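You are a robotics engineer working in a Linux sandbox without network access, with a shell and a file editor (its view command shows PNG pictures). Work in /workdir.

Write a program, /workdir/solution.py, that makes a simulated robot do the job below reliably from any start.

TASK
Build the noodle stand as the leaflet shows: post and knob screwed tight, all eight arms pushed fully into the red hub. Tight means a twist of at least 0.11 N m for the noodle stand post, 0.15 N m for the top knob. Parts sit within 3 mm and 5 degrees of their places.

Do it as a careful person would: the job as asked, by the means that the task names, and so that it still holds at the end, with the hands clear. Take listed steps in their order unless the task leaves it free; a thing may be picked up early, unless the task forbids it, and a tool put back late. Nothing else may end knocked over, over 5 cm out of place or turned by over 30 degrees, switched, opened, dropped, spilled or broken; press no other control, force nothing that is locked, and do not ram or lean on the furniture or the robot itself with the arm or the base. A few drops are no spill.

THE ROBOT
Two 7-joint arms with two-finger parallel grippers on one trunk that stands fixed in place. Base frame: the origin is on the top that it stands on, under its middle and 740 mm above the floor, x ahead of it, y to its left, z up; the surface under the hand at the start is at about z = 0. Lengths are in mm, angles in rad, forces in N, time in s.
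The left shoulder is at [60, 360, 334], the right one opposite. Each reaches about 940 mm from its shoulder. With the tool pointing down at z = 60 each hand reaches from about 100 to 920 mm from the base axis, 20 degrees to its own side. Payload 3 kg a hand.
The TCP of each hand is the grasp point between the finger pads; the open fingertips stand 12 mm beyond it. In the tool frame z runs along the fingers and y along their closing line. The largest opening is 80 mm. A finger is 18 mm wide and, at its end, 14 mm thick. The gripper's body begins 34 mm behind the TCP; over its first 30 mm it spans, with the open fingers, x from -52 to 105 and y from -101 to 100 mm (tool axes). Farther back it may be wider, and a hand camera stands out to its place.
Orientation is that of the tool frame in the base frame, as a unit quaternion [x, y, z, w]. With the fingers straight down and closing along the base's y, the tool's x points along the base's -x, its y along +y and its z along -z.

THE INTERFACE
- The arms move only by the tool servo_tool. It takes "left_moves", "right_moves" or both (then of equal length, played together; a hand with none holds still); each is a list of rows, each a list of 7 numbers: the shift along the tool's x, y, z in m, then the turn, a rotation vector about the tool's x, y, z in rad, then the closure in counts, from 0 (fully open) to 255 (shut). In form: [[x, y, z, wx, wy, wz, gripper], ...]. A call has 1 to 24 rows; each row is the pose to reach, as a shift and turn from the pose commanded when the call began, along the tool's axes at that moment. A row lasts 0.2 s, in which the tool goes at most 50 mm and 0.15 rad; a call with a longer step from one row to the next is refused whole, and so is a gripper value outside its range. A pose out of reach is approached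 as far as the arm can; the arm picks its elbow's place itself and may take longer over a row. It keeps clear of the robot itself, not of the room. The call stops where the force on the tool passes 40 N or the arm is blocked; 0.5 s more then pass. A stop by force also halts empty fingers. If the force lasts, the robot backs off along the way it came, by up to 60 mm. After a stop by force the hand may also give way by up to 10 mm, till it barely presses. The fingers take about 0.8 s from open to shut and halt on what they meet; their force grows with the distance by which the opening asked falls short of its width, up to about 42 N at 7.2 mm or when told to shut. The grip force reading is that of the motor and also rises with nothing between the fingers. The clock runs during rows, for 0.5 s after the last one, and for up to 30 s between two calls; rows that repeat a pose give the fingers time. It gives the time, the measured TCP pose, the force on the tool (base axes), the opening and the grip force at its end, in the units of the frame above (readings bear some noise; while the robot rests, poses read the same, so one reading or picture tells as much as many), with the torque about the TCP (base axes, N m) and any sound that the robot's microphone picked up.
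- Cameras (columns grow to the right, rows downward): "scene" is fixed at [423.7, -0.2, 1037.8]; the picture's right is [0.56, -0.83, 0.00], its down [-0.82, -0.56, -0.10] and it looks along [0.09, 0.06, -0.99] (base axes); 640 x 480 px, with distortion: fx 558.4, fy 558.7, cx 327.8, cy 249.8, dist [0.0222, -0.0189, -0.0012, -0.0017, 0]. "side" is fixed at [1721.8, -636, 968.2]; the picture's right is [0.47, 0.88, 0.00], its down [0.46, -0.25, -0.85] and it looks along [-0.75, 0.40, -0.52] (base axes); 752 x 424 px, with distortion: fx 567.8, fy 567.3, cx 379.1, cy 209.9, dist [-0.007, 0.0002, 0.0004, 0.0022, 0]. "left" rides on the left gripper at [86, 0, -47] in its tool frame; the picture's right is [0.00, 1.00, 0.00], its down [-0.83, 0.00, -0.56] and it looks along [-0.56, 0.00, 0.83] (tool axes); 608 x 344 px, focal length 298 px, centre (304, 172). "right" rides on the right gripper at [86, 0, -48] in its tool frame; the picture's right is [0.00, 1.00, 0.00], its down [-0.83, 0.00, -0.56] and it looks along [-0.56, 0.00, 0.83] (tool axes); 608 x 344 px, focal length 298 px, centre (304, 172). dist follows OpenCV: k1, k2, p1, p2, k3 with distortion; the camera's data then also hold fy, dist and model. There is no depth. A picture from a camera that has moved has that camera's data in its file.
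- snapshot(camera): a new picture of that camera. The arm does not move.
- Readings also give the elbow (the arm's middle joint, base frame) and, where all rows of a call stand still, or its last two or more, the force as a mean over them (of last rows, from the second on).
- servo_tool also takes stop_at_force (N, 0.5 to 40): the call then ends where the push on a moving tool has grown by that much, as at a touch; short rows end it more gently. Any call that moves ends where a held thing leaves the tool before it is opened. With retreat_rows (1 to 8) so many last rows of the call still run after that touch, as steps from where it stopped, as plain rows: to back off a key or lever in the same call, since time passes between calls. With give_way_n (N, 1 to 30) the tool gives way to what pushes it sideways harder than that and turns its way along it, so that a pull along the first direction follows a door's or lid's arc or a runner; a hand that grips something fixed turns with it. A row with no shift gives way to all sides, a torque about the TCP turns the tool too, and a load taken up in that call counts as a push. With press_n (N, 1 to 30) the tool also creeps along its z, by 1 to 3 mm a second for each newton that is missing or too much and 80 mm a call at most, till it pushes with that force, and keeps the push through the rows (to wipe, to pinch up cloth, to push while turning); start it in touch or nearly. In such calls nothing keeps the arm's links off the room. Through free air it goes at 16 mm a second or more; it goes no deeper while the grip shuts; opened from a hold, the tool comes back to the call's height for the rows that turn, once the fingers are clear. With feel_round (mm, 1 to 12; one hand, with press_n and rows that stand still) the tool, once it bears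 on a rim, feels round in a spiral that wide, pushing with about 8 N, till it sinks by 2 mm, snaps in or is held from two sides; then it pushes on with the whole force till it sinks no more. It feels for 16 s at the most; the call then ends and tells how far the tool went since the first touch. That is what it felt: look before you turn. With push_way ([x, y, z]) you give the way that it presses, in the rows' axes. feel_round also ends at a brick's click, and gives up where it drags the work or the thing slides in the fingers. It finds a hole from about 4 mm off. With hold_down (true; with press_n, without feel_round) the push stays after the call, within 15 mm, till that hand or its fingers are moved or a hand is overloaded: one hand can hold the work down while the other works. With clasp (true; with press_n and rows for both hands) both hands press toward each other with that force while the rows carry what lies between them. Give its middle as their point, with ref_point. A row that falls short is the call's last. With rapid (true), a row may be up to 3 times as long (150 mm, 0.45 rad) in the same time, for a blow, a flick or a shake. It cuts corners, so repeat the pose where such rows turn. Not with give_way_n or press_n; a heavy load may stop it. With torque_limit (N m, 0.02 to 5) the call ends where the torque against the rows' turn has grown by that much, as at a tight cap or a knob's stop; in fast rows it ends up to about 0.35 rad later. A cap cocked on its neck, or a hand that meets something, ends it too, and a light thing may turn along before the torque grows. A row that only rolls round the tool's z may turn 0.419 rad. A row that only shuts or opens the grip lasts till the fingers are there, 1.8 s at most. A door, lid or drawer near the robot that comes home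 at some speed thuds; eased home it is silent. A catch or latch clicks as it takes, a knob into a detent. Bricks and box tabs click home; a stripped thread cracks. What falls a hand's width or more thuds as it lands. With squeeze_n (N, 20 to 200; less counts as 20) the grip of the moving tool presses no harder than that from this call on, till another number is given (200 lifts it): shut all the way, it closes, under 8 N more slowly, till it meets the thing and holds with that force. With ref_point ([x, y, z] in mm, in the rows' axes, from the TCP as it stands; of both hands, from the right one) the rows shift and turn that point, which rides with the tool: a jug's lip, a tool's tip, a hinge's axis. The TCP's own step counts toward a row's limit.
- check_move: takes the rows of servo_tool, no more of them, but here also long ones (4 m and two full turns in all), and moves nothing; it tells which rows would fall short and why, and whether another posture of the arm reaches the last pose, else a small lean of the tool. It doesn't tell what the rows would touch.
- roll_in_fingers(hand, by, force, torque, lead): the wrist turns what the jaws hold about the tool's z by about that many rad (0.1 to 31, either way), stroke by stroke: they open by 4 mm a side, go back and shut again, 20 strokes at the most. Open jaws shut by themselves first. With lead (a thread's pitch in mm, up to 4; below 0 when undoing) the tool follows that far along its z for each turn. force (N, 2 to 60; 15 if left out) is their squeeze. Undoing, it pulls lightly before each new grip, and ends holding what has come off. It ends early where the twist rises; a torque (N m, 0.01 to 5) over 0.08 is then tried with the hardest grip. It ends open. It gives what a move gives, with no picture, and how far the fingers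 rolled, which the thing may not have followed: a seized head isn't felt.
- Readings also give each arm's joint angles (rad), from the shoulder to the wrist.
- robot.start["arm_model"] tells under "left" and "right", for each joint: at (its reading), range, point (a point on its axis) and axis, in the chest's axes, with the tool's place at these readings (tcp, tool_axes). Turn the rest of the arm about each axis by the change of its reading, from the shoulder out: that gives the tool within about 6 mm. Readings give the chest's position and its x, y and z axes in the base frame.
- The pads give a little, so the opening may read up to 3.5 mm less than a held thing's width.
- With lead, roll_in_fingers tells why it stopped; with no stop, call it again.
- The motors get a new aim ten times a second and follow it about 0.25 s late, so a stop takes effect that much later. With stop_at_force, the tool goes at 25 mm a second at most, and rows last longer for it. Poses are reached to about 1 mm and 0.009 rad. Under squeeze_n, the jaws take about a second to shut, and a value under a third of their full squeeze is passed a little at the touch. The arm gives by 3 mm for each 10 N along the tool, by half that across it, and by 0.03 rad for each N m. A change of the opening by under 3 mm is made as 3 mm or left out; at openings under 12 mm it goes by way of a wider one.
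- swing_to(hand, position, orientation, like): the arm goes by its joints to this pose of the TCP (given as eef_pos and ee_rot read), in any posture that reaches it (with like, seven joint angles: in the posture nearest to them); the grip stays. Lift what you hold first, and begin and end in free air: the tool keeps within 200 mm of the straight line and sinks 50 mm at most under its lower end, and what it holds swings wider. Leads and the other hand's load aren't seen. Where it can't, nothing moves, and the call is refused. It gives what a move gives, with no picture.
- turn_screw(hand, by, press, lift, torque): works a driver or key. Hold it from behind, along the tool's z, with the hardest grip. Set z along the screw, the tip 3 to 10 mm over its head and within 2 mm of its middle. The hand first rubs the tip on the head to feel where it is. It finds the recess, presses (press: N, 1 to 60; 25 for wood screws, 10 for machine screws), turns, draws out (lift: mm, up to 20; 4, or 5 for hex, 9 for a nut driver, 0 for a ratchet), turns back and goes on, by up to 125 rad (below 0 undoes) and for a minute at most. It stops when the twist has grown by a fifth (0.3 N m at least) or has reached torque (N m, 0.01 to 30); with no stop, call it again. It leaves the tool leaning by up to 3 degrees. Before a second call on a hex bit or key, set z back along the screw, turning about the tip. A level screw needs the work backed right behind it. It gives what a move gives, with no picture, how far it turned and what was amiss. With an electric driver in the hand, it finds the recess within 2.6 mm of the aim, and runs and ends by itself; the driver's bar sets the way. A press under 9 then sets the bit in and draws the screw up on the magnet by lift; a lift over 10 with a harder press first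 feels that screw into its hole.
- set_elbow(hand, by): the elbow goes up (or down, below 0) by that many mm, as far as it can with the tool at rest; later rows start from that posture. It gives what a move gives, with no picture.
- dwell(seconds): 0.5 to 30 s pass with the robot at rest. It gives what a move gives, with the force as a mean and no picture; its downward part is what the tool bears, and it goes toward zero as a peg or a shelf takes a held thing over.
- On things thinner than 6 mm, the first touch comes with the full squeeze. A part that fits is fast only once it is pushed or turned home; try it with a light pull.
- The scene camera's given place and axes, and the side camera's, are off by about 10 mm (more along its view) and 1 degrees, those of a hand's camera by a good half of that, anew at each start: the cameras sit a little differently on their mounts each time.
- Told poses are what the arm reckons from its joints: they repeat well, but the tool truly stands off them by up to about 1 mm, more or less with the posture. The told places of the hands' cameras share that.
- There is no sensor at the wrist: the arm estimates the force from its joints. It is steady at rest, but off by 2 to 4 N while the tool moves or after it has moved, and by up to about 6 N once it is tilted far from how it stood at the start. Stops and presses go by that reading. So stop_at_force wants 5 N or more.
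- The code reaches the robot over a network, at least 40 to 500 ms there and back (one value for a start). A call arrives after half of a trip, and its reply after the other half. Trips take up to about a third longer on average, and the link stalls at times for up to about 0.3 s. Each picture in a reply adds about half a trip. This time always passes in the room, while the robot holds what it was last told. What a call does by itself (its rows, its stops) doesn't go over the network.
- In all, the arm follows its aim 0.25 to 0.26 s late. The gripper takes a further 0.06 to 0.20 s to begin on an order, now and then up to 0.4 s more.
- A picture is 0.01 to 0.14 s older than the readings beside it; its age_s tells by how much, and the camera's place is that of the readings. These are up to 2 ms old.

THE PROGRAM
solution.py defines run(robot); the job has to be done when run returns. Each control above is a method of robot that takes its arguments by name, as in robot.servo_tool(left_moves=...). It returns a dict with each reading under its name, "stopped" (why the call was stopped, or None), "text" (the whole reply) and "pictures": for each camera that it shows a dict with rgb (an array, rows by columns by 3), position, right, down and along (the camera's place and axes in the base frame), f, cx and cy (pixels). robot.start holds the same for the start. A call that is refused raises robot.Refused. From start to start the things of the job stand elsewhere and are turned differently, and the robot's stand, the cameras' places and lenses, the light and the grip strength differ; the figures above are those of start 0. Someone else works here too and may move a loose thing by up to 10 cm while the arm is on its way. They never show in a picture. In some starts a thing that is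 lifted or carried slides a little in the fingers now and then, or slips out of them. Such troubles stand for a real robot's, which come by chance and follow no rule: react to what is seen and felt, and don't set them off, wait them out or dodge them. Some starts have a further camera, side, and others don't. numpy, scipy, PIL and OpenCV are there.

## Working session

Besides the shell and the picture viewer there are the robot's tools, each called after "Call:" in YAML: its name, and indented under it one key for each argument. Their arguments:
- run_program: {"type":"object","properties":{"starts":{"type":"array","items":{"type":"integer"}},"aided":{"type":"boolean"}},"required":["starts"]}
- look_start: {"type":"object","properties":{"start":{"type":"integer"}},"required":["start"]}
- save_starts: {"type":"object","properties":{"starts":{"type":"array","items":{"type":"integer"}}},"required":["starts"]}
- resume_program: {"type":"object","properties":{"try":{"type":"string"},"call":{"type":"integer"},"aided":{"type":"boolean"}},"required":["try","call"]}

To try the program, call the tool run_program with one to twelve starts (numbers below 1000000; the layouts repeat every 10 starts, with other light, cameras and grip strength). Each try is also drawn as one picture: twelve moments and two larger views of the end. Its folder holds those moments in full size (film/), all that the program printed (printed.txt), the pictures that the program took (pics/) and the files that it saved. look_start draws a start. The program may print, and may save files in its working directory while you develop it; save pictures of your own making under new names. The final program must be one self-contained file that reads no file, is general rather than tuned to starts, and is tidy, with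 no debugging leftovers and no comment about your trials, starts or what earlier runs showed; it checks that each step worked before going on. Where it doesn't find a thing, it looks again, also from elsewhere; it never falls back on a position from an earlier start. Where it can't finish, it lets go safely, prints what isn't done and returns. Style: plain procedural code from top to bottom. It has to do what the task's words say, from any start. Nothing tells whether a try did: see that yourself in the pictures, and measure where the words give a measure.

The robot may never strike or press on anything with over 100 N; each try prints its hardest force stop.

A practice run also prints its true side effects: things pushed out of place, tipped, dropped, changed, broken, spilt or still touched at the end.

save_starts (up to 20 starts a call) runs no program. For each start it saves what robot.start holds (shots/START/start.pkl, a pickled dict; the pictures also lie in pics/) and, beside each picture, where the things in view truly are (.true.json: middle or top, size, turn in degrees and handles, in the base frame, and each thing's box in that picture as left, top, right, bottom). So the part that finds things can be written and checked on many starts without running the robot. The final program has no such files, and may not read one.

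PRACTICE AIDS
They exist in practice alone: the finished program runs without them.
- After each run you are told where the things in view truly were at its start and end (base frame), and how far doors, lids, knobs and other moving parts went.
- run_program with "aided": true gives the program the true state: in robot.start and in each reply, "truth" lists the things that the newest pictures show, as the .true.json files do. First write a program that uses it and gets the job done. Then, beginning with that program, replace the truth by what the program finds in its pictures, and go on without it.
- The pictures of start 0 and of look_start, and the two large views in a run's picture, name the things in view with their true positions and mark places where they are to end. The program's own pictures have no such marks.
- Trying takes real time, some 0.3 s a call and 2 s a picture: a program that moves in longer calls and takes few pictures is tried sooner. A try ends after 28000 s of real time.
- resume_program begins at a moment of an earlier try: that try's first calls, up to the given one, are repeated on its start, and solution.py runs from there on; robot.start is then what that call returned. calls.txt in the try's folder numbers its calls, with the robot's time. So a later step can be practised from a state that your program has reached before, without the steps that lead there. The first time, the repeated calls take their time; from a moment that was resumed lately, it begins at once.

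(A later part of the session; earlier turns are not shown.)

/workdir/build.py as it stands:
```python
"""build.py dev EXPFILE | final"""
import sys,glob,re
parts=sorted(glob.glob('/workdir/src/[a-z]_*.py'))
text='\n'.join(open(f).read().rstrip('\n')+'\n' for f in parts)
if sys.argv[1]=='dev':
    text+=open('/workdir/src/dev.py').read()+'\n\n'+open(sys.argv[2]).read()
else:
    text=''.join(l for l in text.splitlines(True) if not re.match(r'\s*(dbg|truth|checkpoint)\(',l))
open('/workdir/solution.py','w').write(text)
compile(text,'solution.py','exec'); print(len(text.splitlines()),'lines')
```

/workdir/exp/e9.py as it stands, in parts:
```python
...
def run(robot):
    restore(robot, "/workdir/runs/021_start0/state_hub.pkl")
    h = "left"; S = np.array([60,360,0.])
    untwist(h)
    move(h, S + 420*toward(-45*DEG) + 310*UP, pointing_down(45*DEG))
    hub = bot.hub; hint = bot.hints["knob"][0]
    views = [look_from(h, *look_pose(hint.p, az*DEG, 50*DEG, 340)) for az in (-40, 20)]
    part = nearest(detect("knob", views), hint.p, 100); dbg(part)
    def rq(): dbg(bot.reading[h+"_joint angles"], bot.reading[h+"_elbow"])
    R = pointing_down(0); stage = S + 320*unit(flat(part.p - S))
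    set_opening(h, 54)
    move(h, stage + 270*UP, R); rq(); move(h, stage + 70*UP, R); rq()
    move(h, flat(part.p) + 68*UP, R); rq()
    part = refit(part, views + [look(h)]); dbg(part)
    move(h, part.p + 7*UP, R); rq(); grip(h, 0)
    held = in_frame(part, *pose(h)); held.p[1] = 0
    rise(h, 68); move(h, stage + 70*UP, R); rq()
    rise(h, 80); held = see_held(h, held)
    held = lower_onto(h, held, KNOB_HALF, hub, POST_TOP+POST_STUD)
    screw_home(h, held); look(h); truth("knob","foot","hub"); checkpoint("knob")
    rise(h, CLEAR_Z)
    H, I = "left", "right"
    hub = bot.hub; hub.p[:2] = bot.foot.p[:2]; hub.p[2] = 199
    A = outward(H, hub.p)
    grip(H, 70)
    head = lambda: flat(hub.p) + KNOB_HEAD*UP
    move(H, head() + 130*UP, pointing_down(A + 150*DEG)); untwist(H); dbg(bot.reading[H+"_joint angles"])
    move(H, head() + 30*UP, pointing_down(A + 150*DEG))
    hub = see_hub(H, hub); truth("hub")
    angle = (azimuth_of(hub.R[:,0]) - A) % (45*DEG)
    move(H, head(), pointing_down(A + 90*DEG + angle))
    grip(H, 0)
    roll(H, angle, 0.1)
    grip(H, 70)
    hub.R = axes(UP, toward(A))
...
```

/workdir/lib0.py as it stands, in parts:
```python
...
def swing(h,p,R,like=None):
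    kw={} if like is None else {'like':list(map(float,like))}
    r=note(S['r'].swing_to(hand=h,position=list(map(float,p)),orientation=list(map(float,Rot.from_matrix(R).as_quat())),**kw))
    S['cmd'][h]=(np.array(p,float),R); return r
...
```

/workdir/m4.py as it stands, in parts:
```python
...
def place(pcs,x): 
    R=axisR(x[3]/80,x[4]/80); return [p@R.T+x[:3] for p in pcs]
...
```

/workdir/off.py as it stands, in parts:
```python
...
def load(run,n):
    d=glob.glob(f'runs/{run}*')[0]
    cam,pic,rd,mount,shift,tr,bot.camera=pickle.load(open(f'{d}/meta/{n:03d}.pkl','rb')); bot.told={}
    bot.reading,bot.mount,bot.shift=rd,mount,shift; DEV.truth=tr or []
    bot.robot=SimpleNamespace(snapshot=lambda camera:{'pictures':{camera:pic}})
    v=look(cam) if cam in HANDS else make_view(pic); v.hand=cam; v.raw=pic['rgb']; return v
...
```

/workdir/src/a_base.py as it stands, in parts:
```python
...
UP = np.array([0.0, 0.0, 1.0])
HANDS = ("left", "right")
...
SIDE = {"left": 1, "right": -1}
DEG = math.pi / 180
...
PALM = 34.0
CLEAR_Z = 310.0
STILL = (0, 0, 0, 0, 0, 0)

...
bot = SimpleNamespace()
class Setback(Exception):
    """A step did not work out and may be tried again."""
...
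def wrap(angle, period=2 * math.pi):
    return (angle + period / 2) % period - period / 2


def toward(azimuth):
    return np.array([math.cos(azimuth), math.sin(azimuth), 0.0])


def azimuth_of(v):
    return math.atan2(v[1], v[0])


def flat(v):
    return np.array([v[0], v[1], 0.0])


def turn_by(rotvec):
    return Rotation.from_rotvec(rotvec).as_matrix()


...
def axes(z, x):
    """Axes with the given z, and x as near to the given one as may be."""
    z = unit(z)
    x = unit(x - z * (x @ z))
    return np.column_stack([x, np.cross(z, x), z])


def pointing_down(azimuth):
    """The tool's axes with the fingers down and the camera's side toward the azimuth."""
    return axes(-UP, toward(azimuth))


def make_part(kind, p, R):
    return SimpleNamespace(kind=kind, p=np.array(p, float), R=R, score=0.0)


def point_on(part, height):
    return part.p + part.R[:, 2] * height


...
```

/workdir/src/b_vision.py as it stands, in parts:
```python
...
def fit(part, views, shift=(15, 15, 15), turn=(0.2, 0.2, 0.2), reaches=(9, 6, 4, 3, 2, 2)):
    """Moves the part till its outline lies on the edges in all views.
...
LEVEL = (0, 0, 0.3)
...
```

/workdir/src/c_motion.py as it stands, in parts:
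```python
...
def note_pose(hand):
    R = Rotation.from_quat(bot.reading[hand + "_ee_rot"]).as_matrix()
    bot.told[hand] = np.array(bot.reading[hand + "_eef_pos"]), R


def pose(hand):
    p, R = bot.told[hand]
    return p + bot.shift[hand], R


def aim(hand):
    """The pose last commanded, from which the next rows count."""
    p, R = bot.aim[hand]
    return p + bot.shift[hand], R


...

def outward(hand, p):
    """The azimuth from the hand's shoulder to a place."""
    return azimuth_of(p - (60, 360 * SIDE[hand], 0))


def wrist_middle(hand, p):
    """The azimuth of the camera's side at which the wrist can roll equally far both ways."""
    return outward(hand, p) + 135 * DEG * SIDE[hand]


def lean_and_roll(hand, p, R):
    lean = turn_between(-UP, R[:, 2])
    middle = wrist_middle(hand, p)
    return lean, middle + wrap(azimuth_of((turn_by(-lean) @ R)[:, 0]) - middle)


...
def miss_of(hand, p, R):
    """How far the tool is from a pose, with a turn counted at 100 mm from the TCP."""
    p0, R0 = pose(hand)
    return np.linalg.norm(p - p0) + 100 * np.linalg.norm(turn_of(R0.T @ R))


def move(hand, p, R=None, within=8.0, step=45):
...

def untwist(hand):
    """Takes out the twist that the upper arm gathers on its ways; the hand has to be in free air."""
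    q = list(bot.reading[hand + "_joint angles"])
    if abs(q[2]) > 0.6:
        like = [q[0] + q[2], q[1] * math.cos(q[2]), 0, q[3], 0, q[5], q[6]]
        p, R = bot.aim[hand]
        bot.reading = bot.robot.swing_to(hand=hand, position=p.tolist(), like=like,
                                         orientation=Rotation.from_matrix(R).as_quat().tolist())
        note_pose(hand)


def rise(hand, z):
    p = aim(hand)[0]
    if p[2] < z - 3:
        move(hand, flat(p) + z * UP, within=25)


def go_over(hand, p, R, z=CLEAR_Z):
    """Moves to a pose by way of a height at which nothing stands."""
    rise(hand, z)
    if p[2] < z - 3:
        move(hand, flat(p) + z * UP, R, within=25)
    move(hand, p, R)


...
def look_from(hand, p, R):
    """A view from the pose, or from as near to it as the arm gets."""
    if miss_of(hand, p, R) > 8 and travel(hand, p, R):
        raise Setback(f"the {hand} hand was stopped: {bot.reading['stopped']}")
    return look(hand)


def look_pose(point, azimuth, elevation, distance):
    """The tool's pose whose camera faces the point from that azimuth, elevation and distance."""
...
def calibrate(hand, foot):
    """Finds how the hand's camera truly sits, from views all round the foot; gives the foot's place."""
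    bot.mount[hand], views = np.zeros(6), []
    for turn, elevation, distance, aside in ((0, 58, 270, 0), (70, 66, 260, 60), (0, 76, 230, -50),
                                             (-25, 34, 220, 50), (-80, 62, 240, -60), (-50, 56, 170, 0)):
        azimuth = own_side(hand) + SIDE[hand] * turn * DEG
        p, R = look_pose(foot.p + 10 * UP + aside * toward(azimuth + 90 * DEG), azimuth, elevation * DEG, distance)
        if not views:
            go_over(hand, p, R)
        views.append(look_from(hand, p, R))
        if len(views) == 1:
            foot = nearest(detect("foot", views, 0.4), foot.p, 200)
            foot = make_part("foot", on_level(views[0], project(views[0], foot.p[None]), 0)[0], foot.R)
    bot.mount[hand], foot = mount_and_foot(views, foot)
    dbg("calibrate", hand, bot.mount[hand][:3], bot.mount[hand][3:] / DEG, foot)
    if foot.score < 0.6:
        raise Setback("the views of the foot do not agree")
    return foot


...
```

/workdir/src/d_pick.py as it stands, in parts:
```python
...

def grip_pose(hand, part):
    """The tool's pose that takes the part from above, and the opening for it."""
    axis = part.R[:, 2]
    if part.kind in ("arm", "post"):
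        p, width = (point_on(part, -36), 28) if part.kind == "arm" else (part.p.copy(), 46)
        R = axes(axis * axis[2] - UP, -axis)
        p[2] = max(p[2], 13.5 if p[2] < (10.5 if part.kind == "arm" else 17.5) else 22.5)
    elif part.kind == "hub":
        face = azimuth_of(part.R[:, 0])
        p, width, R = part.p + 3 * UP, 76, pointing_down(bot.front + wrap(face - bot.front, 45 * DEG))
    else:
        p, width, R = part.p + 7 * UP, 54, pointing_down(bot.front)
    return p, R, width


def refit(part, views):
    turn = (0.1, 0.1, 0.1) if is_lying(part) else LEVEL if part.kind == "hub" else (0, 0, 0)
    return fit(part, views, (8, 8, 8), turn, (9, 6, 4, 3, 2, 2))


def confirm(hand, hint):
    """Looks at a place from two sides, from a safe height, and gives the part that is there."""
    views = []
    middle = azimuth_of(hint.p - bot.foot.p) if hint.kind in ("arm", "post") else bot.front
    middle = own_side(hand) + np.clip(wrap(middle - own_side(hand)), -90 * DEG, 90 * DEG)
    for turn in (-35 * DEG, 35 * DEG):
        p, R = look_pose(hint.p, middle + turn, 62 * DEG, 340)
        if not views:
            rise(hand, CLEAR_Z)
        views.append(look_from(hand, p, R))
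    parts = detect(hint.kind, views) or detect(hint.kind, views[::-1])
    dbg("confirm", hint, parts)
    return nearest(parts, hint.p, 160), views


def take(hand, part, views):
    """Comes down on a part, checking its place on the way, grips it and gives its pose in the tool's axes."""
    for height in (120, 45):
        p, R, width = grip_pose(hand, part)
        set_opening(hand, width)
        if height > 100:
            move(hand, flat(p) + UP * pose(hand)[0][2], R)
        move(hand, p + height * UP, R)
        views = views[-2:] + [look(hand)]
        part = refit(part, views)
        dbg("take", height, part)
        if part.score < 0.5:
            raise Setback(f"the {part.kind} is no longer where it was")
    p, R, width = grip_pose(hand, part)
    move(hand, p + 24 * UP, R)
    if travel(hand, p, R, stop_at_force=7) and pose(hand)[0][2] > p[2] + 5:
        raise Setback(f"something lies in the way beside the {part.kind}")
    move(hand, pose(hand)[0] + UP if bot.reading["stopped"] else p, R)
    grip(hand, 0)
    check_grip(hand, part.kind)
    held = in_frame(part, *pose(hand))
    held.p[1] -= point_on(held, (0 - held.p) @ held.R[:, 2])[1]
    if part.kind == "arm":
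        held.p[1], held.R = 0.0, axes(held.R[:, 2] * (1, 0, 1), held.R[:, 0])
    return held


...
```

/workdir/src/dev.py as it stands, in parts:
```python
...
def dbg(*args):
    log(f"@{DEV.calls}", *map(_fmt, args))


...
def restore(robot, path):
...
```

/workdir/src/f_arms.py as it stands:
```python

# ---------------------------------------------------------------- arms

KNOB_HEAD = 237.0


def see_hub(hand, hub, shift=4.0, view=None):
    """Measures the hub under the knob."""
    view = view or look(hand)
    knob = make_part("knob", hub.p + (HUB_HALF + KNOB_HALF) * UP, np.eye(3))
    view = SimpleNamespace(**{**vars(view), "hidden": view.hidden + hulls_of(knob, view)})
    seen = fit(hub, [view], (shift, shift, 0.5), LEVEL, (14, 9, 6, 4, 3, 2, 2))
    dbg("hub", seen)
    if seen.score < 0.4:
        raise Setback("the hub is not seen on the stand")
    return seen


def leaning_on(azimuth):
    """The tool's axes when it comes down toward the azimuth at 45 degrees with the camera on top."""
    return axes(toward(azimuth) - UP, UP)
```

Call:
resume_program:
  try: "021_start0"
  call: 123
  aided: true

```text
start 0: the program crashed; ended at 206 s after 10 calls; force stops 0; side effects: none; picture: runs/023_start0/film.png
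truly, at the start (base frame, mm): noodle stand foot middle [434.0, -7.0, 20.0], turned 112.0 degrees; arm hub middle [242.0, 79.0, 22.0], turned 135.0 degrees; drying arm middle [695.0, -112.0, 23.0], turned 48.0 degrees; drying arm middle [666.0, -143.0, 23.0], turned 48.0 degrees; drying arm middle [638.0, -174.0, 23.0], turned 48.0 degrees; drying arm middle [610.0, -205.0, 23.0], turned 48.0 degrees; drying arm middle [332.0, 263.0, 23.0], turned -135.0 degrees; drying arm middle [302.0, 233.0, 23.0], turned -135.0 degrees; drying arm middle [273.0, 204.0, 23.0], turned -135.0 degrees; drying arm middle [243.0, 174.0, 23.0], turned -135.0 degrees; noodle stand post middle [575.0, -256.0, 30.0], turned 48.0 degrees; top knob middle [166.0, 183.0, 28.0], turned -173.0 degrees; left noodle board middle [626.0, -193.0, 13.0], turned 138.0 degrees; right noodle board middle [254.0, 191.0, 11.0], turned 135.0 degrees; small yellow t-shirt middle [528.0, -574.0, 38.0], its own corners (two of the hem, then the upper outer ends) [[519.0, -566.0, 27.0], [523.0, -589.0, 5.0], [585.0, -548.0, 5.0], [499.0, -661.0, 7.0]], the middle of its top edge [566.0, -622.0, 5.0], 18% lying open
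truly, at the end (base frame, mm): noodle stand foot middle [435.0, -7.0, 20.0], turned 110.0 degrees; arm hub middle [434.0, -7.0, 199.0], turned -134.0 degrees; drying arm middle [694.0, -113.0, 23.0], turned 48.0 degrees; drying arm middle [666.0, -144.0, 23.0], turned 48.0 degrees; drying arm middle [638.0, -175.0, 23.0], turned 48.0 degrees; drying arm middle [609.0, -206.0, 23.0], turned 48.0 degrees; drying arm middle [332.0, 263.0, 23.0], turned -135.0 degrees; drying arm middle [302.0, 233.0, 23.0], turned -135.0 degrees; drying arm middle [273.0, 204.0, 23.0], turned -135.0 degrees; drying arm middle [243.0, 174.0, 23.0], turned -135.0 degrees; noodle stand post middle [435.0, -7.0, 126.0], turned -136.0 degrees; top knob middle [166.0, 183.0, 28.0], turned -173.0 degrees; right noodle board middle [254.0, 191.0, 11.0], turned 135.0 degrees; small yellow t-shirt middle [528.0, -574.0, 38.0], its own corners (two of the hem, then the upper outer ends) [[519.0, -566.0, 27.0], [523.0, -589.0, 5.0], [585.0, -548.0, 5.0], [499.0, -661.0, 7.0]], the middle of its top edge [566.0, -622.0, 5.0], 18% lying open; ironing basket middle [536.0, -577.0, 23.0], turned -135.0 degrees; noodle stand leaflet middle [234.0, -226.0, 133.0], turned 123.0 degrees
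Traceback (most recent call last):
  File "solution.py", line 961, in run
    move(h, flat(part.p) + 68*UP, R); rq()
    ~~~~^^^^^^^^^^^^^^^^^^^^^^^^^^^^
  File "solution.py", line 449, in move
    raise Setback(f"the {hand} hand does not reach {np.round(p)}")
<run_path>.Setback: the left hand does not reach [166. 184.  68.]
```

```bash
cd /workdir && grep -E "^@|ARM|out of reach|stopped" runs/023*/log.txt | grep -v -E "twist (-|0.0)|take 120|confirm|held|below" | cut -c1-230
```

```text
@129 <knob [165.94 184.19  28.2 ] z[-0.0, 0.0, 1.0] xaz0.0 s0.89>
@130 [0.799, -0.665, 0.244, 2.845, 0.180, 0.962, -2.253] [-46.000, 441.200, 631.900]
@131 [0.707, 0.047, 0.295, 2.951, -0.087, 0.150, -2.056] [116.100, 281.100, 645.900]
   132 205.1 l3 [191.0, 142.3, 66.0] F[0.5, -1.1, -0.9] T[0.1, -0.14, 0.03] w53.7 q-1.44,-2.939  | left hand out of reach, approached as far as the arm can: row 2 (row 2: joint 1, 4 at its end (1 is at the shoulder); short by 10.0
   133 205.9 l2 [190.1, 144.9, 64.8] F[0.4, -0.7, 0.9] T[-0.01, -0.14, 0.07] w53.7 q-1.424,-2.971  | left hand out of reach, approached as far as the arm can: row 1 (row 1: joint 1, 4 at its end (1 is at the shoulder); short by 22
```

```bash
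cd /workdir && python3 - <<'E'
import json,glob,numpy as np
for n in range(10):
    th={}
    for s in (n,n+10):
      for f in glob.glob(f'shots/{s}/pics/*.true.json'):
        for t in json.load(open(f))['things']:
            th[t['name']+str(t['centre'] if 'drying' in t['name'] else '')]=t
    arms=[t for k,t in th.items() if 'drying' in k]
    fr=np.angle(sum(np.exp(2j*np.radians(t['yaw'])) for t in arms))/2
    F=np.array([np.cos(fr),np.sin(fr)]); L=np.array([-F[1],F[0]]); foot=np.array(th['noodle stand foot']['centre'][:2])
    loc=lambda c:'(%4.0f,%4.0f)'%((np.array(c[:2])-foot)@F,(np.array(c[:2])-foot)@L)
    lf=th.get('noodle stand leaflet')
    s=f"{n} foot{foot} fr{np.degrees(fr):.0f} SL{loc((60,360))} SR{loc((60,-360))} hub{loc(th['arm hub']['centre'])} knob{loc(th['top knob']['centre'])} post{loc(th['noodle stand post']['centre'])}"
    if lf: s+=f" leaf{loc(lf['centre'])} yaw{lf['yaw']-np.degrees(fr)-90:.0f}"
    a=sorted([((np.array(t['centre'][:2])-foot)@L,(np.array(t['centre'][:2])-foot)@F) for t in arms])
    R=[x for x in a if x[0]<0]; Lf=[x for x in a if x[0]>0]
    s+=f" armsR l{np.mean([x[0] for x in R]):.0f} f{min(x[1] for x in R):.0f} armsL l{np.mean([x[0] for x in Lf]):.0f} f{min(x[1] for x in Lf):.0f}"
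    print(s)
    print('    others:',[(k,loc(t['centre']),t.get('size')) for k,t in th.items() if not any(w in k for w in ('drying','noodle','hub','knob','shirt'))])
E
python3 - <<'E'
import cv2,glob,numpy as np
ims=[cv2.imread(f) for f in ['/workdir/shots/1/pics/000_scene.png']+[g for s in (1,11,0,10) for g in glob.glob(f'/workdir/shots/{s}/pics/000_side.png')][:1]]
H=max(i.shape[0] for i in ims)
cv2.imwrite('/workdir/v/a.png',np.hstack([np.pad(i,((0,H-i.shape[0]),(0,0),(0,0))) for i in ims]))
E
```

```text
0 foot[434.  -7.] fr47 SL(  12, 524) SR(-513,  31) hub( -69, 199) knob( -45, 325) post( -86,-274) leaf(-297,  -4) yaw-14 armsR l-263 f-25 armsL l261 f1
    others: []
1 foot[466.  20.] fr46 SL( -37, 528) SR(-555,  28) hub(-151, 218) knob(-150, 340) post(-116,-265) leaf(-286,-107) yaw-2 armsR l-251 f-55 armsL l265 f-52
    others: []
2 foot[ 572. -129.] fr-0 SL(-516, 485) SR(-510,-235) hub(-170, 254) knob(-157, 398) post(-130,-270) leaf(-355,  80) yaw4 armsR l-263 f-69 armsL l277 f-81
    others: []
3 foot[ 475. -120.] fr1 SL(-407, 487) SR(-419,-233) hub( -44, 206) knob( -61, 297) post( -58,-266) leaf(-287, 114) yaw-7 armsR l-255 f4 armsL l270 f25
    others: []
4 foot[ 488. -119.] fr3 SL(-404, 499) SR(-439,-220) hub( -83, 171) knob(-151, 328) post( -69,-263) leaf(-257, 103) yaw-1 armsR l-249 f-8 armsL l266 f20
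    others: []
5 foot[ 508. -111.] fr-0 SL(-448, 471) SR(-448,-249) hub(-162, 234) knob(-119, 343) post(-124,-269) armsR l-260 f-63 armsL l262 f-63
    others: []
6 foot[ 501. -105.] fr-2 SL(-457, 449) SR(-432,-270) hub( -72, 232) knob( -63, 326) post( -58,-286) leaf(-294,  84) yaw-1 armsR l-281 f3 armsL l258 f-15
    others: []
7 foot[ 523. -104.] fr-2 SL(-479, 448) SR(-454,-272) hub(-139, 175) knob(-105, 339) post( -74,-280) leaf(-322,  56) yaw3 armsR l-272 f-14 armsL l258 f-40
    others: []
8 foot[ 572. -128.] fr-1 SL(-520, 479) SR(-508,-241) hub(-144, 116) knob(  97, 282) post(-129,-306) armsR l-300 f-68 armsL l229 f-81
    others: []
9 foot[ 582. -100.] fr-0 SL(-522, 460) SR(-522,-260) hub(-145, 213) knob(-127, 319) post(-148,-280) leaf(-361,  59) yaw13 armsR l-271 f-87 armsL l251 f-87
    others: []
```

View /workdir/v/a.png

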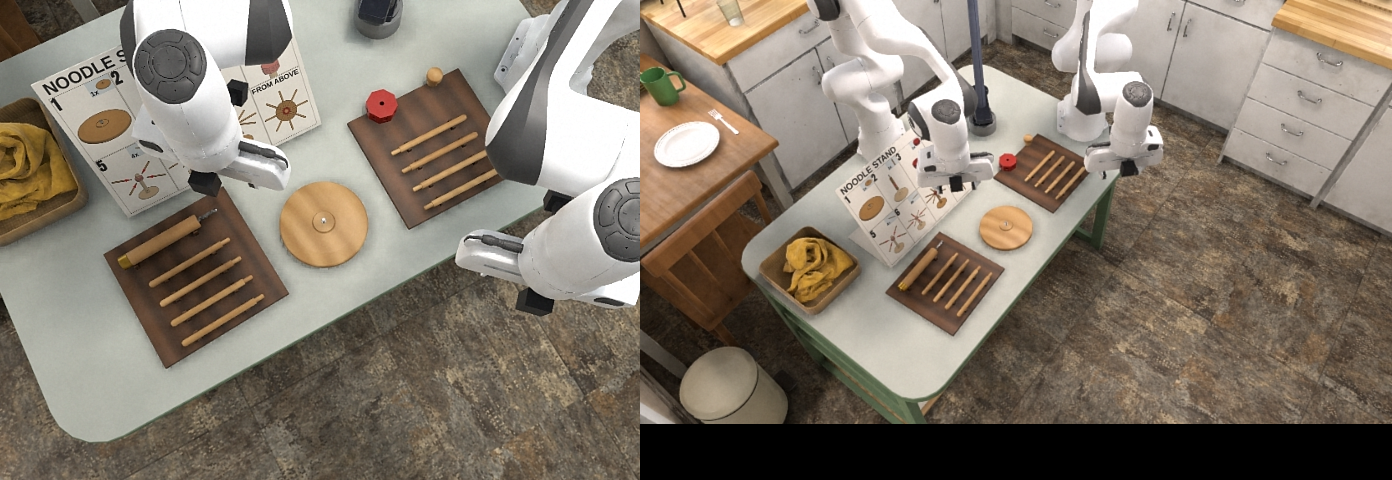

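```bash
cd /workdir && cat > t6.py <<'E'
import numpy as np
from scipy.optimize import fsolve
def fk(q2,q4):
    # in-plane: upper arm angle q2 from vertical, forearm direction q2+q4 from vertical (forward)
    d=lambda a:np.array([np.sin(a),np.cos(a)])
    e=316*d(q2)+82.5*d(q2+np.pi/2); w=e+384*d(q2+q4)-82.5*d(q2+q4+np.pi/2)
    return w+[88,334-207]
ik=lambda r,z: fsolve(lambda q:fk(*q)-[r,z],[0,2])
for r in (260,330,420,520,650,800): q=ik(r,330); print(r,q.round(2),'q6',round(np.pi-q.sum(),2))
for a,b in ((420,800),(260,520),(420,650),(300,800)):
    qa,qb=ik(a,330),ik(b,330); print(a,b,[round(fk(*(qa+(qb-qa)*t))[1]) for t in np.linspace(0,1,5)])
E
python3 t6.py
python3 - <<'E'
s=open('/workdir/src/c_motion.py').read()
a=s.index('def untwist(hand):'); b=s.index('def rise(hand, z):')
s=s[:a]+'''def swing(hand, p, R):
    """Goes by the joints, which takes out the twist that the arm gathers in straight moves."""
    roll = lean_and_roll(hand, p, R)[1] - wrist_middle(hand, p)
    reach = (shoulder_distance(hand, p) - 420) / 380
    like = [-SIDE[hand] * outward(hand, p), reach - 0.25, 0, 2.35 - 1.3 * reach, 0, 1.1, SIDE[hand] * roll - 0.785]
    told = p - bot.shift[hand]
    try:
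        bot.reading = bot.robot.swing_to(hand=hand, position=told.tolist(), like=like,
                                         orientation=Rotation.from_matrix(R).as_quat().tolist())
    except bot.robot.Refused:
        dbg("swing refused", hand, p, str(sys.exc_info()[1]))
        move(hand, p, R, within=25)
        return
    note_pose(hand)
    bot.aim[hand] = bot.told[hand]
    if miss_of(hand, p, R) > 25:
        raise Setback(f"the {hand} hand does not reach {np.round(p)}")


'''+s[b:]
s=s.replace('''    rise(hand, z)
    if p[2] < z - 3:
        move(hand, flat(p) + z * UP, R, within=25)
    move(hand, p, R)
''','''    rise(hand, z)
    swing(hand, flat(p) + max(z, p[2]) * UP, R)
    if p[2] < z:
        move(hand, p, R)
''')
s=s.replace('''def outward(hand, p):
    """The azimuth from the hand's shoulder to a place."""
    return azimuth_of(p - (60, 360 * SIDE[hand], 0))
''','''def outward(hand, p):
    """The azimuth from the hand's shoulder to a place."""
    return azimuth_of(p - SHOULDER[hand])


def shoulder_distance(hand, p):
    return np.linalg.norm(flat(p - SHOULDER[hand]))
''')
open('/workdir/src/c_motion.py','w').write(s)
s=open('/workdir/src/a_base.py').read()
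s=s.replace('CLEAR_Z = 310.0\n','CLEAR_Z = 320.0\nSHOULDER = {hand: np.array([60.0, 360.0 * SIDE[hand], 334.0]) for hand in HANDS}\n')
open('/workdir/src/a_base.py','w').write(s)
s=open('/workdir/src/d_pick.py').read()
a=s.index('def grip_pose('); b=s.index('def refit(')
s=s[:a]+'''def cramp(hand, p):
    """How far the tool has to lean toward the shoulder at a place that lies too near it."""
    return max(0.0, 320 - shoulder_distance(hand, p)) / 3.8 * DEG


def grip_pose(hand, part):
    """The tool's pose that takes the part from above, and the opening for it."""
    axis = part.R[:, 2]
    if part.kind in ("arm", "post"):
        along, width = (-36, 28) if part.kind == "arm" else (0, 46)
        if part.kind == "arm" and cramp(hand, point_on(part, along)) > 0:
            along = 45
        p, R = point_on(part, along), axes(axis * axis[2] - UP, -axis)
        p[2] = max(p[2], 13.5 if p[2] < (10.5 if part.kind == "arm" else 17.5) else 22.5)
    else:
        side = outward(hand, part.p) + math.pi if cramp(hand, part.p) > 0 else bot.front
        if part.kind == "hub":
            p, width = part.p + 3 * UP, 76
            side += wrap(azimuth_of(part.R[:, 0]) - side, 45 * DEG)
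        else:
            p, width = part.p + 7 * UP, 54
        R = pointing_down(side)
    lean = cramp(hand, p) * np.sign(-R[:, 0] @ toward(outward(hand, p)))
    return p, R @ turn_by((0, lean, 0)), width


'''+s[b:]
a=s.index('    middle = azimuth_of(hint.p - bot.foot.p)'); b=s.index('        views.append(look_from(hand, p, R))')
s=s[:a]+'''    middle = outward(hand, hint.p) + SIDE[hand] * (45 if shoulder_distance(hand, hint.p) < 520 else 135) * DEG
    for turn in (-30 * DEG, 30 * DEG):
        p, R = look_pose(hint.p, middle + turn, 58 * DEG, 360)
        if not views:
            go_over(hand, p, R)
'''+s[b:]
s=s.replace('''            move(hand, flat(p) + UP * pose(hand)[0][2], R)
''','''            go_over(hand, p + height * UP, R)
''')
open('/workdir/src/d_pick.py','w').write(s)
s=open('/workdir/exp/e9.py').read()
a=s.index('    h = "left"; S'); b=s.index('    rise(h, 80); held')
s=s[:a]+'''    h = "left"; hub = bot.hub
    part, views = confirm(h, bot.hints["knob"][0])
    held = take(h, part, views); dbg(bot.reading[h+"_joint angles"])
'''+s[b:]
s=s.replace("move(H, head() + 130*UP, pointing_down(A + 150*DEG)); untwist(H);","go_over(H, head() + 30*UP, pointing_down(A + 150*DEG));")
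open('/workdir/exp/e9.py','w').write(s)
E
python3 build.py dev exp/e9.py
```

```text
260 [-0.99  2.87] q6 1.26
330 [-0.7   2.72] q6 1.12
420 [-0.38  2.48] q6 1.05
520 [-0.08  2.17] q6 1.05
650 [0.31 1.65] q6 1.17
800 [1.04 0.47] q6 1.64
420 800 [330, 381, 393, 371, 324]
260 520 [330, 353, 362, 354, 330]
420 650 [330, 344, 349, 344, 330]
300 800 [330, 424, 449, 411, 324]
1030 lines/workdir/t6.py:8: RuntimeWarning: The iteration is not making good progress, as measured by the 
 improvement from the last five Jacobian evaluations.
  ik=lambda r,z: fsolve(lambda q:fk(*q)-[r,z],[0,2])
```

Call:
resume_program:
  try: "021_start0"
  call: 123
  aided: true

```text
start 0: the program crashed; ended at 339 s after 93 calls; force stops 0; side effects: none; picture: runs/024_start0/film.png
truly, at the start (base frame, mm): noodle stand foot middle [434.0, -7.0, 20.0], turned 112.0 degrees; arm hub middle [242.0, 79.0, 22.0], turned 135.0 degrees; drying arm middle [695.0, -112.0, 23.0], turned 48.0 degrees; drying arm middle [666.0, -143.0, 23.0], turned 48.0 degrees; drying arm middle [638.0, -174.0, 23.0], turned 48.0 degrees; drying arm middle [610.0, -205.0, 23.0], turned 48.0 degrees; drying arm middle [332.0, 263.0, 23.0], turned -135.0 degrees; drying arm middle [302.0, 233.0, 23.0], turned -135.0 degrees; drying arm middle [273.0, 204.0, 23.0], turned -135.0 degrees; drying arm middle [243.0, 174.0, 23.0], turned -135.0 degrees; noodle stand post middle [575.0, -256.0, 30.0], turned 48.0 degrees; top knob middle [166.0, 183.0, 28.0], turned -173.0 degrees; left noodle board middle [626.0, -193.0, 13.0], turned 138.0 degrees; right noodle board middle [254.0, 191.0, 11.0], turned 135.0 degrees; small yellow t-shirt middle [528.0, -574.0, 38.0], its own corners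 (two of the hem, then the upper outer ends) [[519.0, -566.0, 27.0], [523.0, -589.0, 5.0], [585.0, -548.0, 5.0], [499.0, -661.0, 7.0]], the middle of its top edge [566.0, -622.0, 5.0], 18% lying open
truly, at the end (base frame, mm): noodle stand foot middle [434.0, -14.0, 20.0], turned 0.0 degrees; arm hub middle [434.0, -14.0, 199.0], turned 116.0 degrees; drying arm middle [694.0, -113.0, 23.0], turned 48.0 degrees; drying arm middle [666.0, -144.0, 23.0], turned 48.0 degrees; drying arm middle [638.0, -175.0, 23.0], turned 48.0 degrees; drying arm middle [609.0, -206.0, 23.0], turned 48.0 degrees; drying arm middle [332.0, 263.0, 23.0], turned -135.0 degrees; drying arm middle [302.0, 233.0, 23.0], turned -135.0 degrees; drying arm middle [273.0, 204.0, 23.0], turned -135.0 degrees; drying arm middle [242.0, 174.0, 23.0], turned -136.0 degrees; noodle stand post middle [434.0, -14.0, 126.0], turned 114.0 degrees; top knob middle [434.0, -14.0, 231.0], turned 160.0 degrees; small yellow t-shirt middle [528.0, -574.0, 38.0], its own corners (two of the hem, then the upper outer ends) [[519.0, -566.0, 27.0], [523.0, -589.0, 5.0], [585.0, -548.0, 5.0], [499.0, -661.0, 7.0]], the middle of its top edge [566.0, -622.0, 5.0], 18% lying open; ironing basket middle [536.0, -577.0, 23.0], turned -135.0 degrees; noodle stand leaflet middle [234.0, -226.0, 133.0], turned 123.0 degrees; left noodle board middle [626.0, -194.0, 13.0], turned 138.0 degrees
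Traceback (most recent call last):
  File "solution.py", line 988, in run
    hub = see_hub(H, hub); truth("hub")
  File "solution.py", line 883, in see_hub
    raise Setback("the hub is not seen on the stand")
<run_path>.Setback: the hub is not seen on the stand
```

```bash
cd /workdir && grep -E "^@|ARM|out of reach|stopped|swing" runs/024*/log.txt | grep -v -E "twist (-|0.0)|take 120|below" | cut -c1-210
```

```text
   125 191.4 l0 [234.2, 116.9, 319.7] F[0.3, -0.9, -0.2] T[0.19, -0.02, 0.08] w75.7 q-0.024,-2.95 swing_to | 
@129 confirm <knob [158.63 191.83  24.  ] z[0.0, 0.0, 1.0] xaz-0.0 s0.97> [<knob [166.17 184.11  28.38] z[-0.0, 0.0, 1.0] xaz-0.0 s0.93>]
   131 200.1 l0 [166.2, 184.1, 319.0] F[1.8, -2.1, 0.8] T[0.02, 0.19, 0.22] w53.7 q0.024,-0.014 swing_to | 
@136 take 45 <knob [165.96 184.11  29.25] z[-0.0, -0.0, 1.0] xaz-0.0 s0.83>
@140 [0.953, 0.131, 0.066, 2.939, -0.021, 0.593, 0.014]
@142 held <knob [-3.36  0.    6.27] z[0.499, -0.0, -0.866] xaz117.6 s0.00> -> <knob [-4.66  0.49  6.36] z[0.499, -0.005, -0.866] xaz117.5 s0.84>
   144 213.1 l0 [434.8, -6.9, 276.6] F[0.3, -1.1, -0.8] T[-0.1, 0.14, 0.06] w30.0 q0.328,1.15 swing_to | 
@146 held <knob [-4.66  0.49  6.36] z[0.499, -0.005, -0.866] xaz117.5 s0.84> -> <knob [-4.96  0.51  6.66] z[0.502, -0.006, -0.865] xaz117.4 s0.95>
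@150 peck [0.000, 0.000] [ -1.04  -2.18 225.81]
@152 held <knob [-4.96  0.51  6.66] z[0.502, -0.006, -0.865] xaz117.4 s0.95> -> <knob [-4.88  0.5   6.62] z[0.503, -0.007, -0.864] xaz117.4 s0.98>
@156 peck [0.000, 0.000] [ -2.39  -3.58 220.79]
   158 232.1 l20 [431.4, -11.7, 245.6] F[1.7, -2.6, -0.7] T[-0.2, -0.09, 0.03] w30.0 q0.147,-3.646 {'press_n': 6} | left hand out of reach, approached as far as the arm can: row 16 (row 16: joint 7 at its end (
@158 first stroke sank 1.900
@207 twist 0.310
@209 CHECKPOINT knob
   213 336.9 l0 [435.1, -14.1, 319.7] F[2.0, -0.8, 1.6] T[0.06, 0.25, 0.09] w70.2 q0.038,-0.527 swing_to | 
@214 [0.738, 0.021, 0.045, 2.222, 0.002, 0.901, -0.525]
@216 hub <hub [434.09 -12.95 199.07] z[0.002, -0.002, 1.0] xaz130.6 s0.24>
```

```bash
cd /workdir && python3 - <<'E'
s=open('/workdir/src/f_arms.py').read()
s=s.replace('''    seen = fit(hub, [view], (shift, shift, 0.5), LEVEL, (14, 9, 6, 4, 3, 2, 2))
''','''    guesses = [make_part("hub", hub.p, turn_by(turn * DEG * UP) @ hub.R) for turn in (0, 15, -15)]
    seen = max((fit(guess, [view], (shift, shift, 0.5), LEVEL, (14, 9, 6, 4, 3, 2, 2)) for guess in guesses),
               key=lambda one: one.score)
    seen.R = turn_by(UP * 45 * DEG * round(wrap(azimuth_of(hub.R[:, 0]) - azimuth_of(seen.R[:, 0])) / (45 * DEG))) @ seen.R
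''')
open('/workdir/src/f_arms.py','w').write(s)
s=open('/workdir/exp/e9.py').read()
a=s.index('    restore('); b=s.index('    H, I = ')
s=s[:a]+'    restore(robot, "/workdir/runs/024_start0/state_knob.pkl")\n'+s[b:]
open('/workdir/exp/e9.py','w').write(s)
E
grep -v snap runs/024*/log.txt | grep -B22 "CHECKPOINT knob" | cut -c1-200; python3 build.py dev exp/e9.py
```

```text
      truth top knob [433.0, -14.0, 233.0] 13.0 0 [214.0, 252.0]
   195 302.4 l1 [431.5, -11.9, 242.1] F[1.7, -1.1, -0.4] T[0.05, 0.06, 0.07] w42.1 q0.504,-3.14  | 
   196 306.0 l15 [431.4, -11.5, 242.1] F[0.4, -0.6, 0.0] T[-0.05, 0.0, -0.01] w42.1 q0.354,1.871  | 
   197 306.8 l1 [433.2, -14.1, 244.3] F[0.6, -1.2, -0.4] T[0.01, 0.14, -0.09] w42.1 q0.354,1.866  | 
   198 308.2 l1 [433.0, -13.7, 244.1] F[-0.6, -1.7, -0.5] T[0.03, 0.09, -0.02] w30.1 q0.354,1.878  | 
   199 314.4 l24 [434.1, -14.0, 242.9] F[-0.1, -0.4, 8.2] T[0.06, 0.18, 0.05] w30.1 q0.527,-3.135 {'press_n': 9, 'torque_limit': 0.4} | 
   200 315.8 l1 [434.0, -14.1, 242.8] F[0.9, -1.0, 0.0] T[-0.03, 0.11, 0.07] w42.1 q0.527,-3.135  | 
@200 twist -0.020
      truth noodle stand foot [434.0, -14.0, 20.0] 95.0 0 [0.0, 40.0]
      truth top knob [434.0, -14.0, 232.0] 85.0 0 [213.0, 251.0]
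   202 316.7 l1 [434.1, -14.2, 243.9] F[0.4, -0.3, 0.6] T[-0.11, 0.06, 0.04] w42.1 q0.527,-3.135  | 
   203 320.3 l15 [433.6, -14.1, 243.7] F[1.3, -1.1, -1.3] T[-0.03, 0.14, 0.08] w42.1 q0.367,1.868  | 
   204 321.1 l1 [433.3, -14.3, 241.5] F[1.0, -0.9, -0.7] T[-0.02, 0.09, 0.19] w42.1 q0.367,1.861  | 
   205 322.0 l1 [433.6, -14.1, 241.8] F[-1.2, -2.2, -0.4] T[0.01, 0.11, 0.14] w30.2 q0.365,1.859  | 
   206 328.2 l24 [434.8, -13.9, 241.0] F[-0.1, -1.2, 7.7] T[-0.06, 0.16, 0.38] w30.2 q0.552,-3.122 {'press_n': 9, 'torque_limit': 0.4} | 
   207 329.6 l1 [434.8, -13.8, 240.9] F[1.0, -0.6, -0.5] T[0.04, 0.13, 0.07] w42.2 q0.552,-3.122  | 
@207 twist 0.310
      truth noodle stand foot [434.0, -14.0, 20.0] 0.0 0 [0.0, 40.0]
      truth top knob [434.0, -14.0, 231.0] 160.0 0 [212.0, 250.0]
      truth noodle stand foot [434.0, -14.0, 20.0] 0.0 0 [0.0, 40.0]
      truth arm hub [434.0, -14.0, 199.0] 116.0 0 [186.0, 212.0]
      truth top knob [434.0, -14.0, 231.0] 160.0 0 [212.0, 250.0]
@209 CHECKPOINT knob
1026 lines
```

Call:
resume_program:
  try: "024_start0"
  call: 209
  aided: true

```text
start 0: the program ran to its end; ended at 391 s after 59 calls; force stops 0; side effects: nt knob is still touched; picture: runs/025_start0/film.png
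truly, at the start (base frame, mm): noodle stand foot middle [434.0, -7.0, 20.0], turned 112.0 degrees; arm hub middle [242.0, 79.0, 22.0], turned 135.0 degrees; drying arm middle [695.0, -112.0, 23.0], turned 48.0 degrees; drying arm middle [666.0, -143.0, 23.0], turned 48.0 degrees; drying arm middle [638.0, -174.0, 23.0], turned 48.0 degrees; drying arm middle [610.0, -205.0, 23.0], turned 48.0 degrees; drying arm middle [332.0, 263.0, 23.0], turned -135.0 degrees; drying arm middle [302.0, 233.0, 23.0], turned -135.0 degrees; drying arm middle [273.0, 204.0, 23.0], turned -135.0 degrees; drying arm middle [243.0, 174.0, 23.0], turned -135.0 degrees; noodle stand post middle [575.0, -256.0, 30.0], turned 48.0 degrees; top knob middle [166.0, 183.0, 28.0], turned -173.0 degrees; left noodle board middle [626.0, -193.0, 13.0], turned 138.0 degrees; right noodle board middle [254.0, 191.0, 11.0], turned 135.0 degrees; small yellow t-shirt middle [528.0, -574.0, 38.0], its own corners (two of the hem, then the upper outer ends) [[519.0, -566.0, 27.0], [523.0, -589.0, 5.0], [585.0, -548.0, 5.0], [499.0, -661.0, 7.0]], the middle of its top edge [566.0, -622.0, 5.0], 18% lying open
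truly, at the end (base frame, mm): noodle stand foot middle [431.0, -9.0, 22.0], turned -25.0 degrees; arm hub middle [434.0, -12.0, 201.0], turned 90.0 degrees; drying arm middle [694.0, -113.0, 23.0], turned 48.0 degrees; drying arm middle [666.0, -144.0, 23.0], turned 48.0 degrees; drying arm middle [503.0, -80.0, 195.0], turned 28.0 degrees; drying arm middle [609.0, -206.0, 23.0], turned 48.0 degrees; drying arm middle [332.0, 263.0, 23.0], turned -135.0 degrees; drying arm middle [302.0, 233.0, 23.0], turned -135.0 degrees; drying arm middle [273.0, 204.0, 23.0], turned -135.0 degrees; drying arm middle [242.0, 174.0, 23.0], turned -136.0 degrees; noodle stand post middle [433.0, -11.0, 128.0], turned 88.0 degrees; top knob middle [435.0, -12.0, 233.0], turned 134.0 degrees; left noodle board middle [626.0, -194.0, 13.0], turned 138.0 degrees; noodle stand leaflet middle [234.0, -226.0, 133.0], turned 123.0 degrees; right noodle board middle [254.0, 191.0, 11.0], turned 135.0 degrees; small yellow t-shirt middle [528.0, -574.0, 38.0], its own corners (two of the hem, then the upper outer ends) [[519.0, -566.0, 27.0], [523.0, -589.0, 5.0], [585.0, -548.0, 5.0], [499.0, -661.0, 7.0]], the middle of its top edge [566.0, -622.0, 5.0], 18% lying open
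```

```bash
cd /workdir && grep -E "^@|ARM|out of reach|stopped|swing" runs/025*/log.txt | grep -v -E "twist (-|0.0)|take 120|below" | cut -c1-210
```

```text
   212 336.4 l0 [434.4, -13.8, 319.3] F[1.2, -0.9, 0.8] T[0.0, 0.15, 0.06] w70.2 q0.311,-0.531 swing_to | 
@213 [0.469, 0.024, 0.314, 2.218, -0.002, 0.902, -0.529]
@215 hub <hub [434.4  -13.01 199.4 ] z[0.001, -0.002, 1.0] xaz115.8 s0.97>
@220 hub <hub [434.66 -12.53 199.32] z[0.0, -0.0, 1.0] xaz-44.5 s0.95>
@222 [0.410, 0.054, 0.393, 2.704, 0.073, -0.400, -3.210]
@224 hub <hub [435.42 -12.34 199.34] z[-0.0, -0.0, 1.0] xaz-44.6 s0.99>
   226 354.9 r0 [550.6, -237.4, 319.7] F[-1.1, -1.8, 2.3] T[0.07, -0.4, 0.04] w60.2 q0.066,-0.311 swing_to | 
@230 confirm <arm [ 641.26 -178.44   24.  ] z[-0.73, 0.683, -0.015] xaz137.3 s0.97> [<arm [ 693.07 -112.74   23.24] z[-0.739, 0.674, 0.006] xaz-95.2 s0.93>, <arm [ 608.08 -205.93   24.62] z[-0.736, 0.677, 0.001
   232 361.4 r0 [663.6, -202.1, 319.9] F[-0.5, -0.4, 4.0] T[0.06, -0.19, 0.02] w28.2 q0.161,-2.119 swing_to | 
@237 take 45 <arm [ 637.69 -174.69   23.63] z[-0.737, 0.676, -0.004] xaz61.3 s0.73>
@241 held <arm [-36.21   0.     0.1 ] z[-1.0, 0.0, -0.0] xaz-89.7 s0.00>
      ARM [520.0, -97.0, 199.0] 90 [192.0, 207.0] r 119.5 ([435.0, -13.0, 199.0], 0)
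@247 arm by I <arm [520.39 -95.95 199.51] z[-0.713, 0.702, -0.001] xaz49.5 s0.00> [460.53 -37.01 199.39]
@247 arm by H <arm [519.93 -96.93 199.42] z[-0.711, 0.703, -0.002] xaz50.7 s0.71> [460.17 -37.9  199.26]
@248 CHECKPOINT front
@249 free push 1.273 holder F [-0.100, -2.500, -2.900] [434.800, -12.100, 236.800] 42.100
@250 12 push 0.562 holder F [-1.200, -2.100, -2.700] [434.800, -12.100, 236.800] 42.400
@251 10 push 4.814 holder F [-2.100, -1.200, -3.700] [434.400, -11.900, 236.800] 41.900
@252 8 push 7.071 holder F [-4.100, 0.200, -3.100] [434.000, -11.500, 236.900] 41.900
@253 6 push 11.746 holder F [-5.900, 4.000, -2.800] [433.100, -11.000, 236.700] 41.700
@254 4 push 18.240 holder F [-10.700, 8.700, 0.000] [431.400, -9.400, 236.700] 42.000
@255 2 push 22.481 holder F [-12.900, 10.100, 0.800] [430.800, -8.500, 236.700] 42.300
@256 0 push 25.894 holder F [-13.900, 12.100, 1.100] [430.300, -8.200, 236.900] 41.800
@257 -2 push 24.603 holder F [-14.200, 12.100, 1.500] [430.400, -8.100, 236.900] 42.300
@258 -4 push 25.102 holder F [-14.500, 12.300, 1.200] [430.300, -8.200, 236.900] 42.200
@259 -6 push 25.936 holder F [-14.900, 11.600, 1.700] [430.300, -8.100, 236.900] 41.900
@260 -8 push 25.040 holder F [-14.300, 11.700, 1.700] [430.200, -8.100, 236.900] 42.100
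      ARM [498.0, -75.0, 199.0] 90 [192.0, 206.0] r 94.8 ([431.0, -8.0, 199.0], 0)
@262 -6 push 18.534 holder F [-12.700, 11.200, 1.000] [430.600, -8.500, 237.000] 42.100
@263 -4 push 14.505 holder F [-11.500, 8.500, 1.500] [431.000, -8.800, 237.000] 41.800
@264 -2 push 6.645 holder F [-6.800, 4.700, 1.100] [432.800, -10.500, 237.700] 42.400
@265 0 push -1.770 holder F [-1.700, 0.200, 1.000] [434.000, -12.100, 238.500] 42.100
@266 open push -1.904 holder F [-1.200, 0.400, 1.500] [434.300, -12.000, 238.500] 0.000
      ARM [503.0, -80.0, 195.0] 94 [183.0, 208.0] r 96.9 ([434.0, -12.0, 201.0], 1)
```

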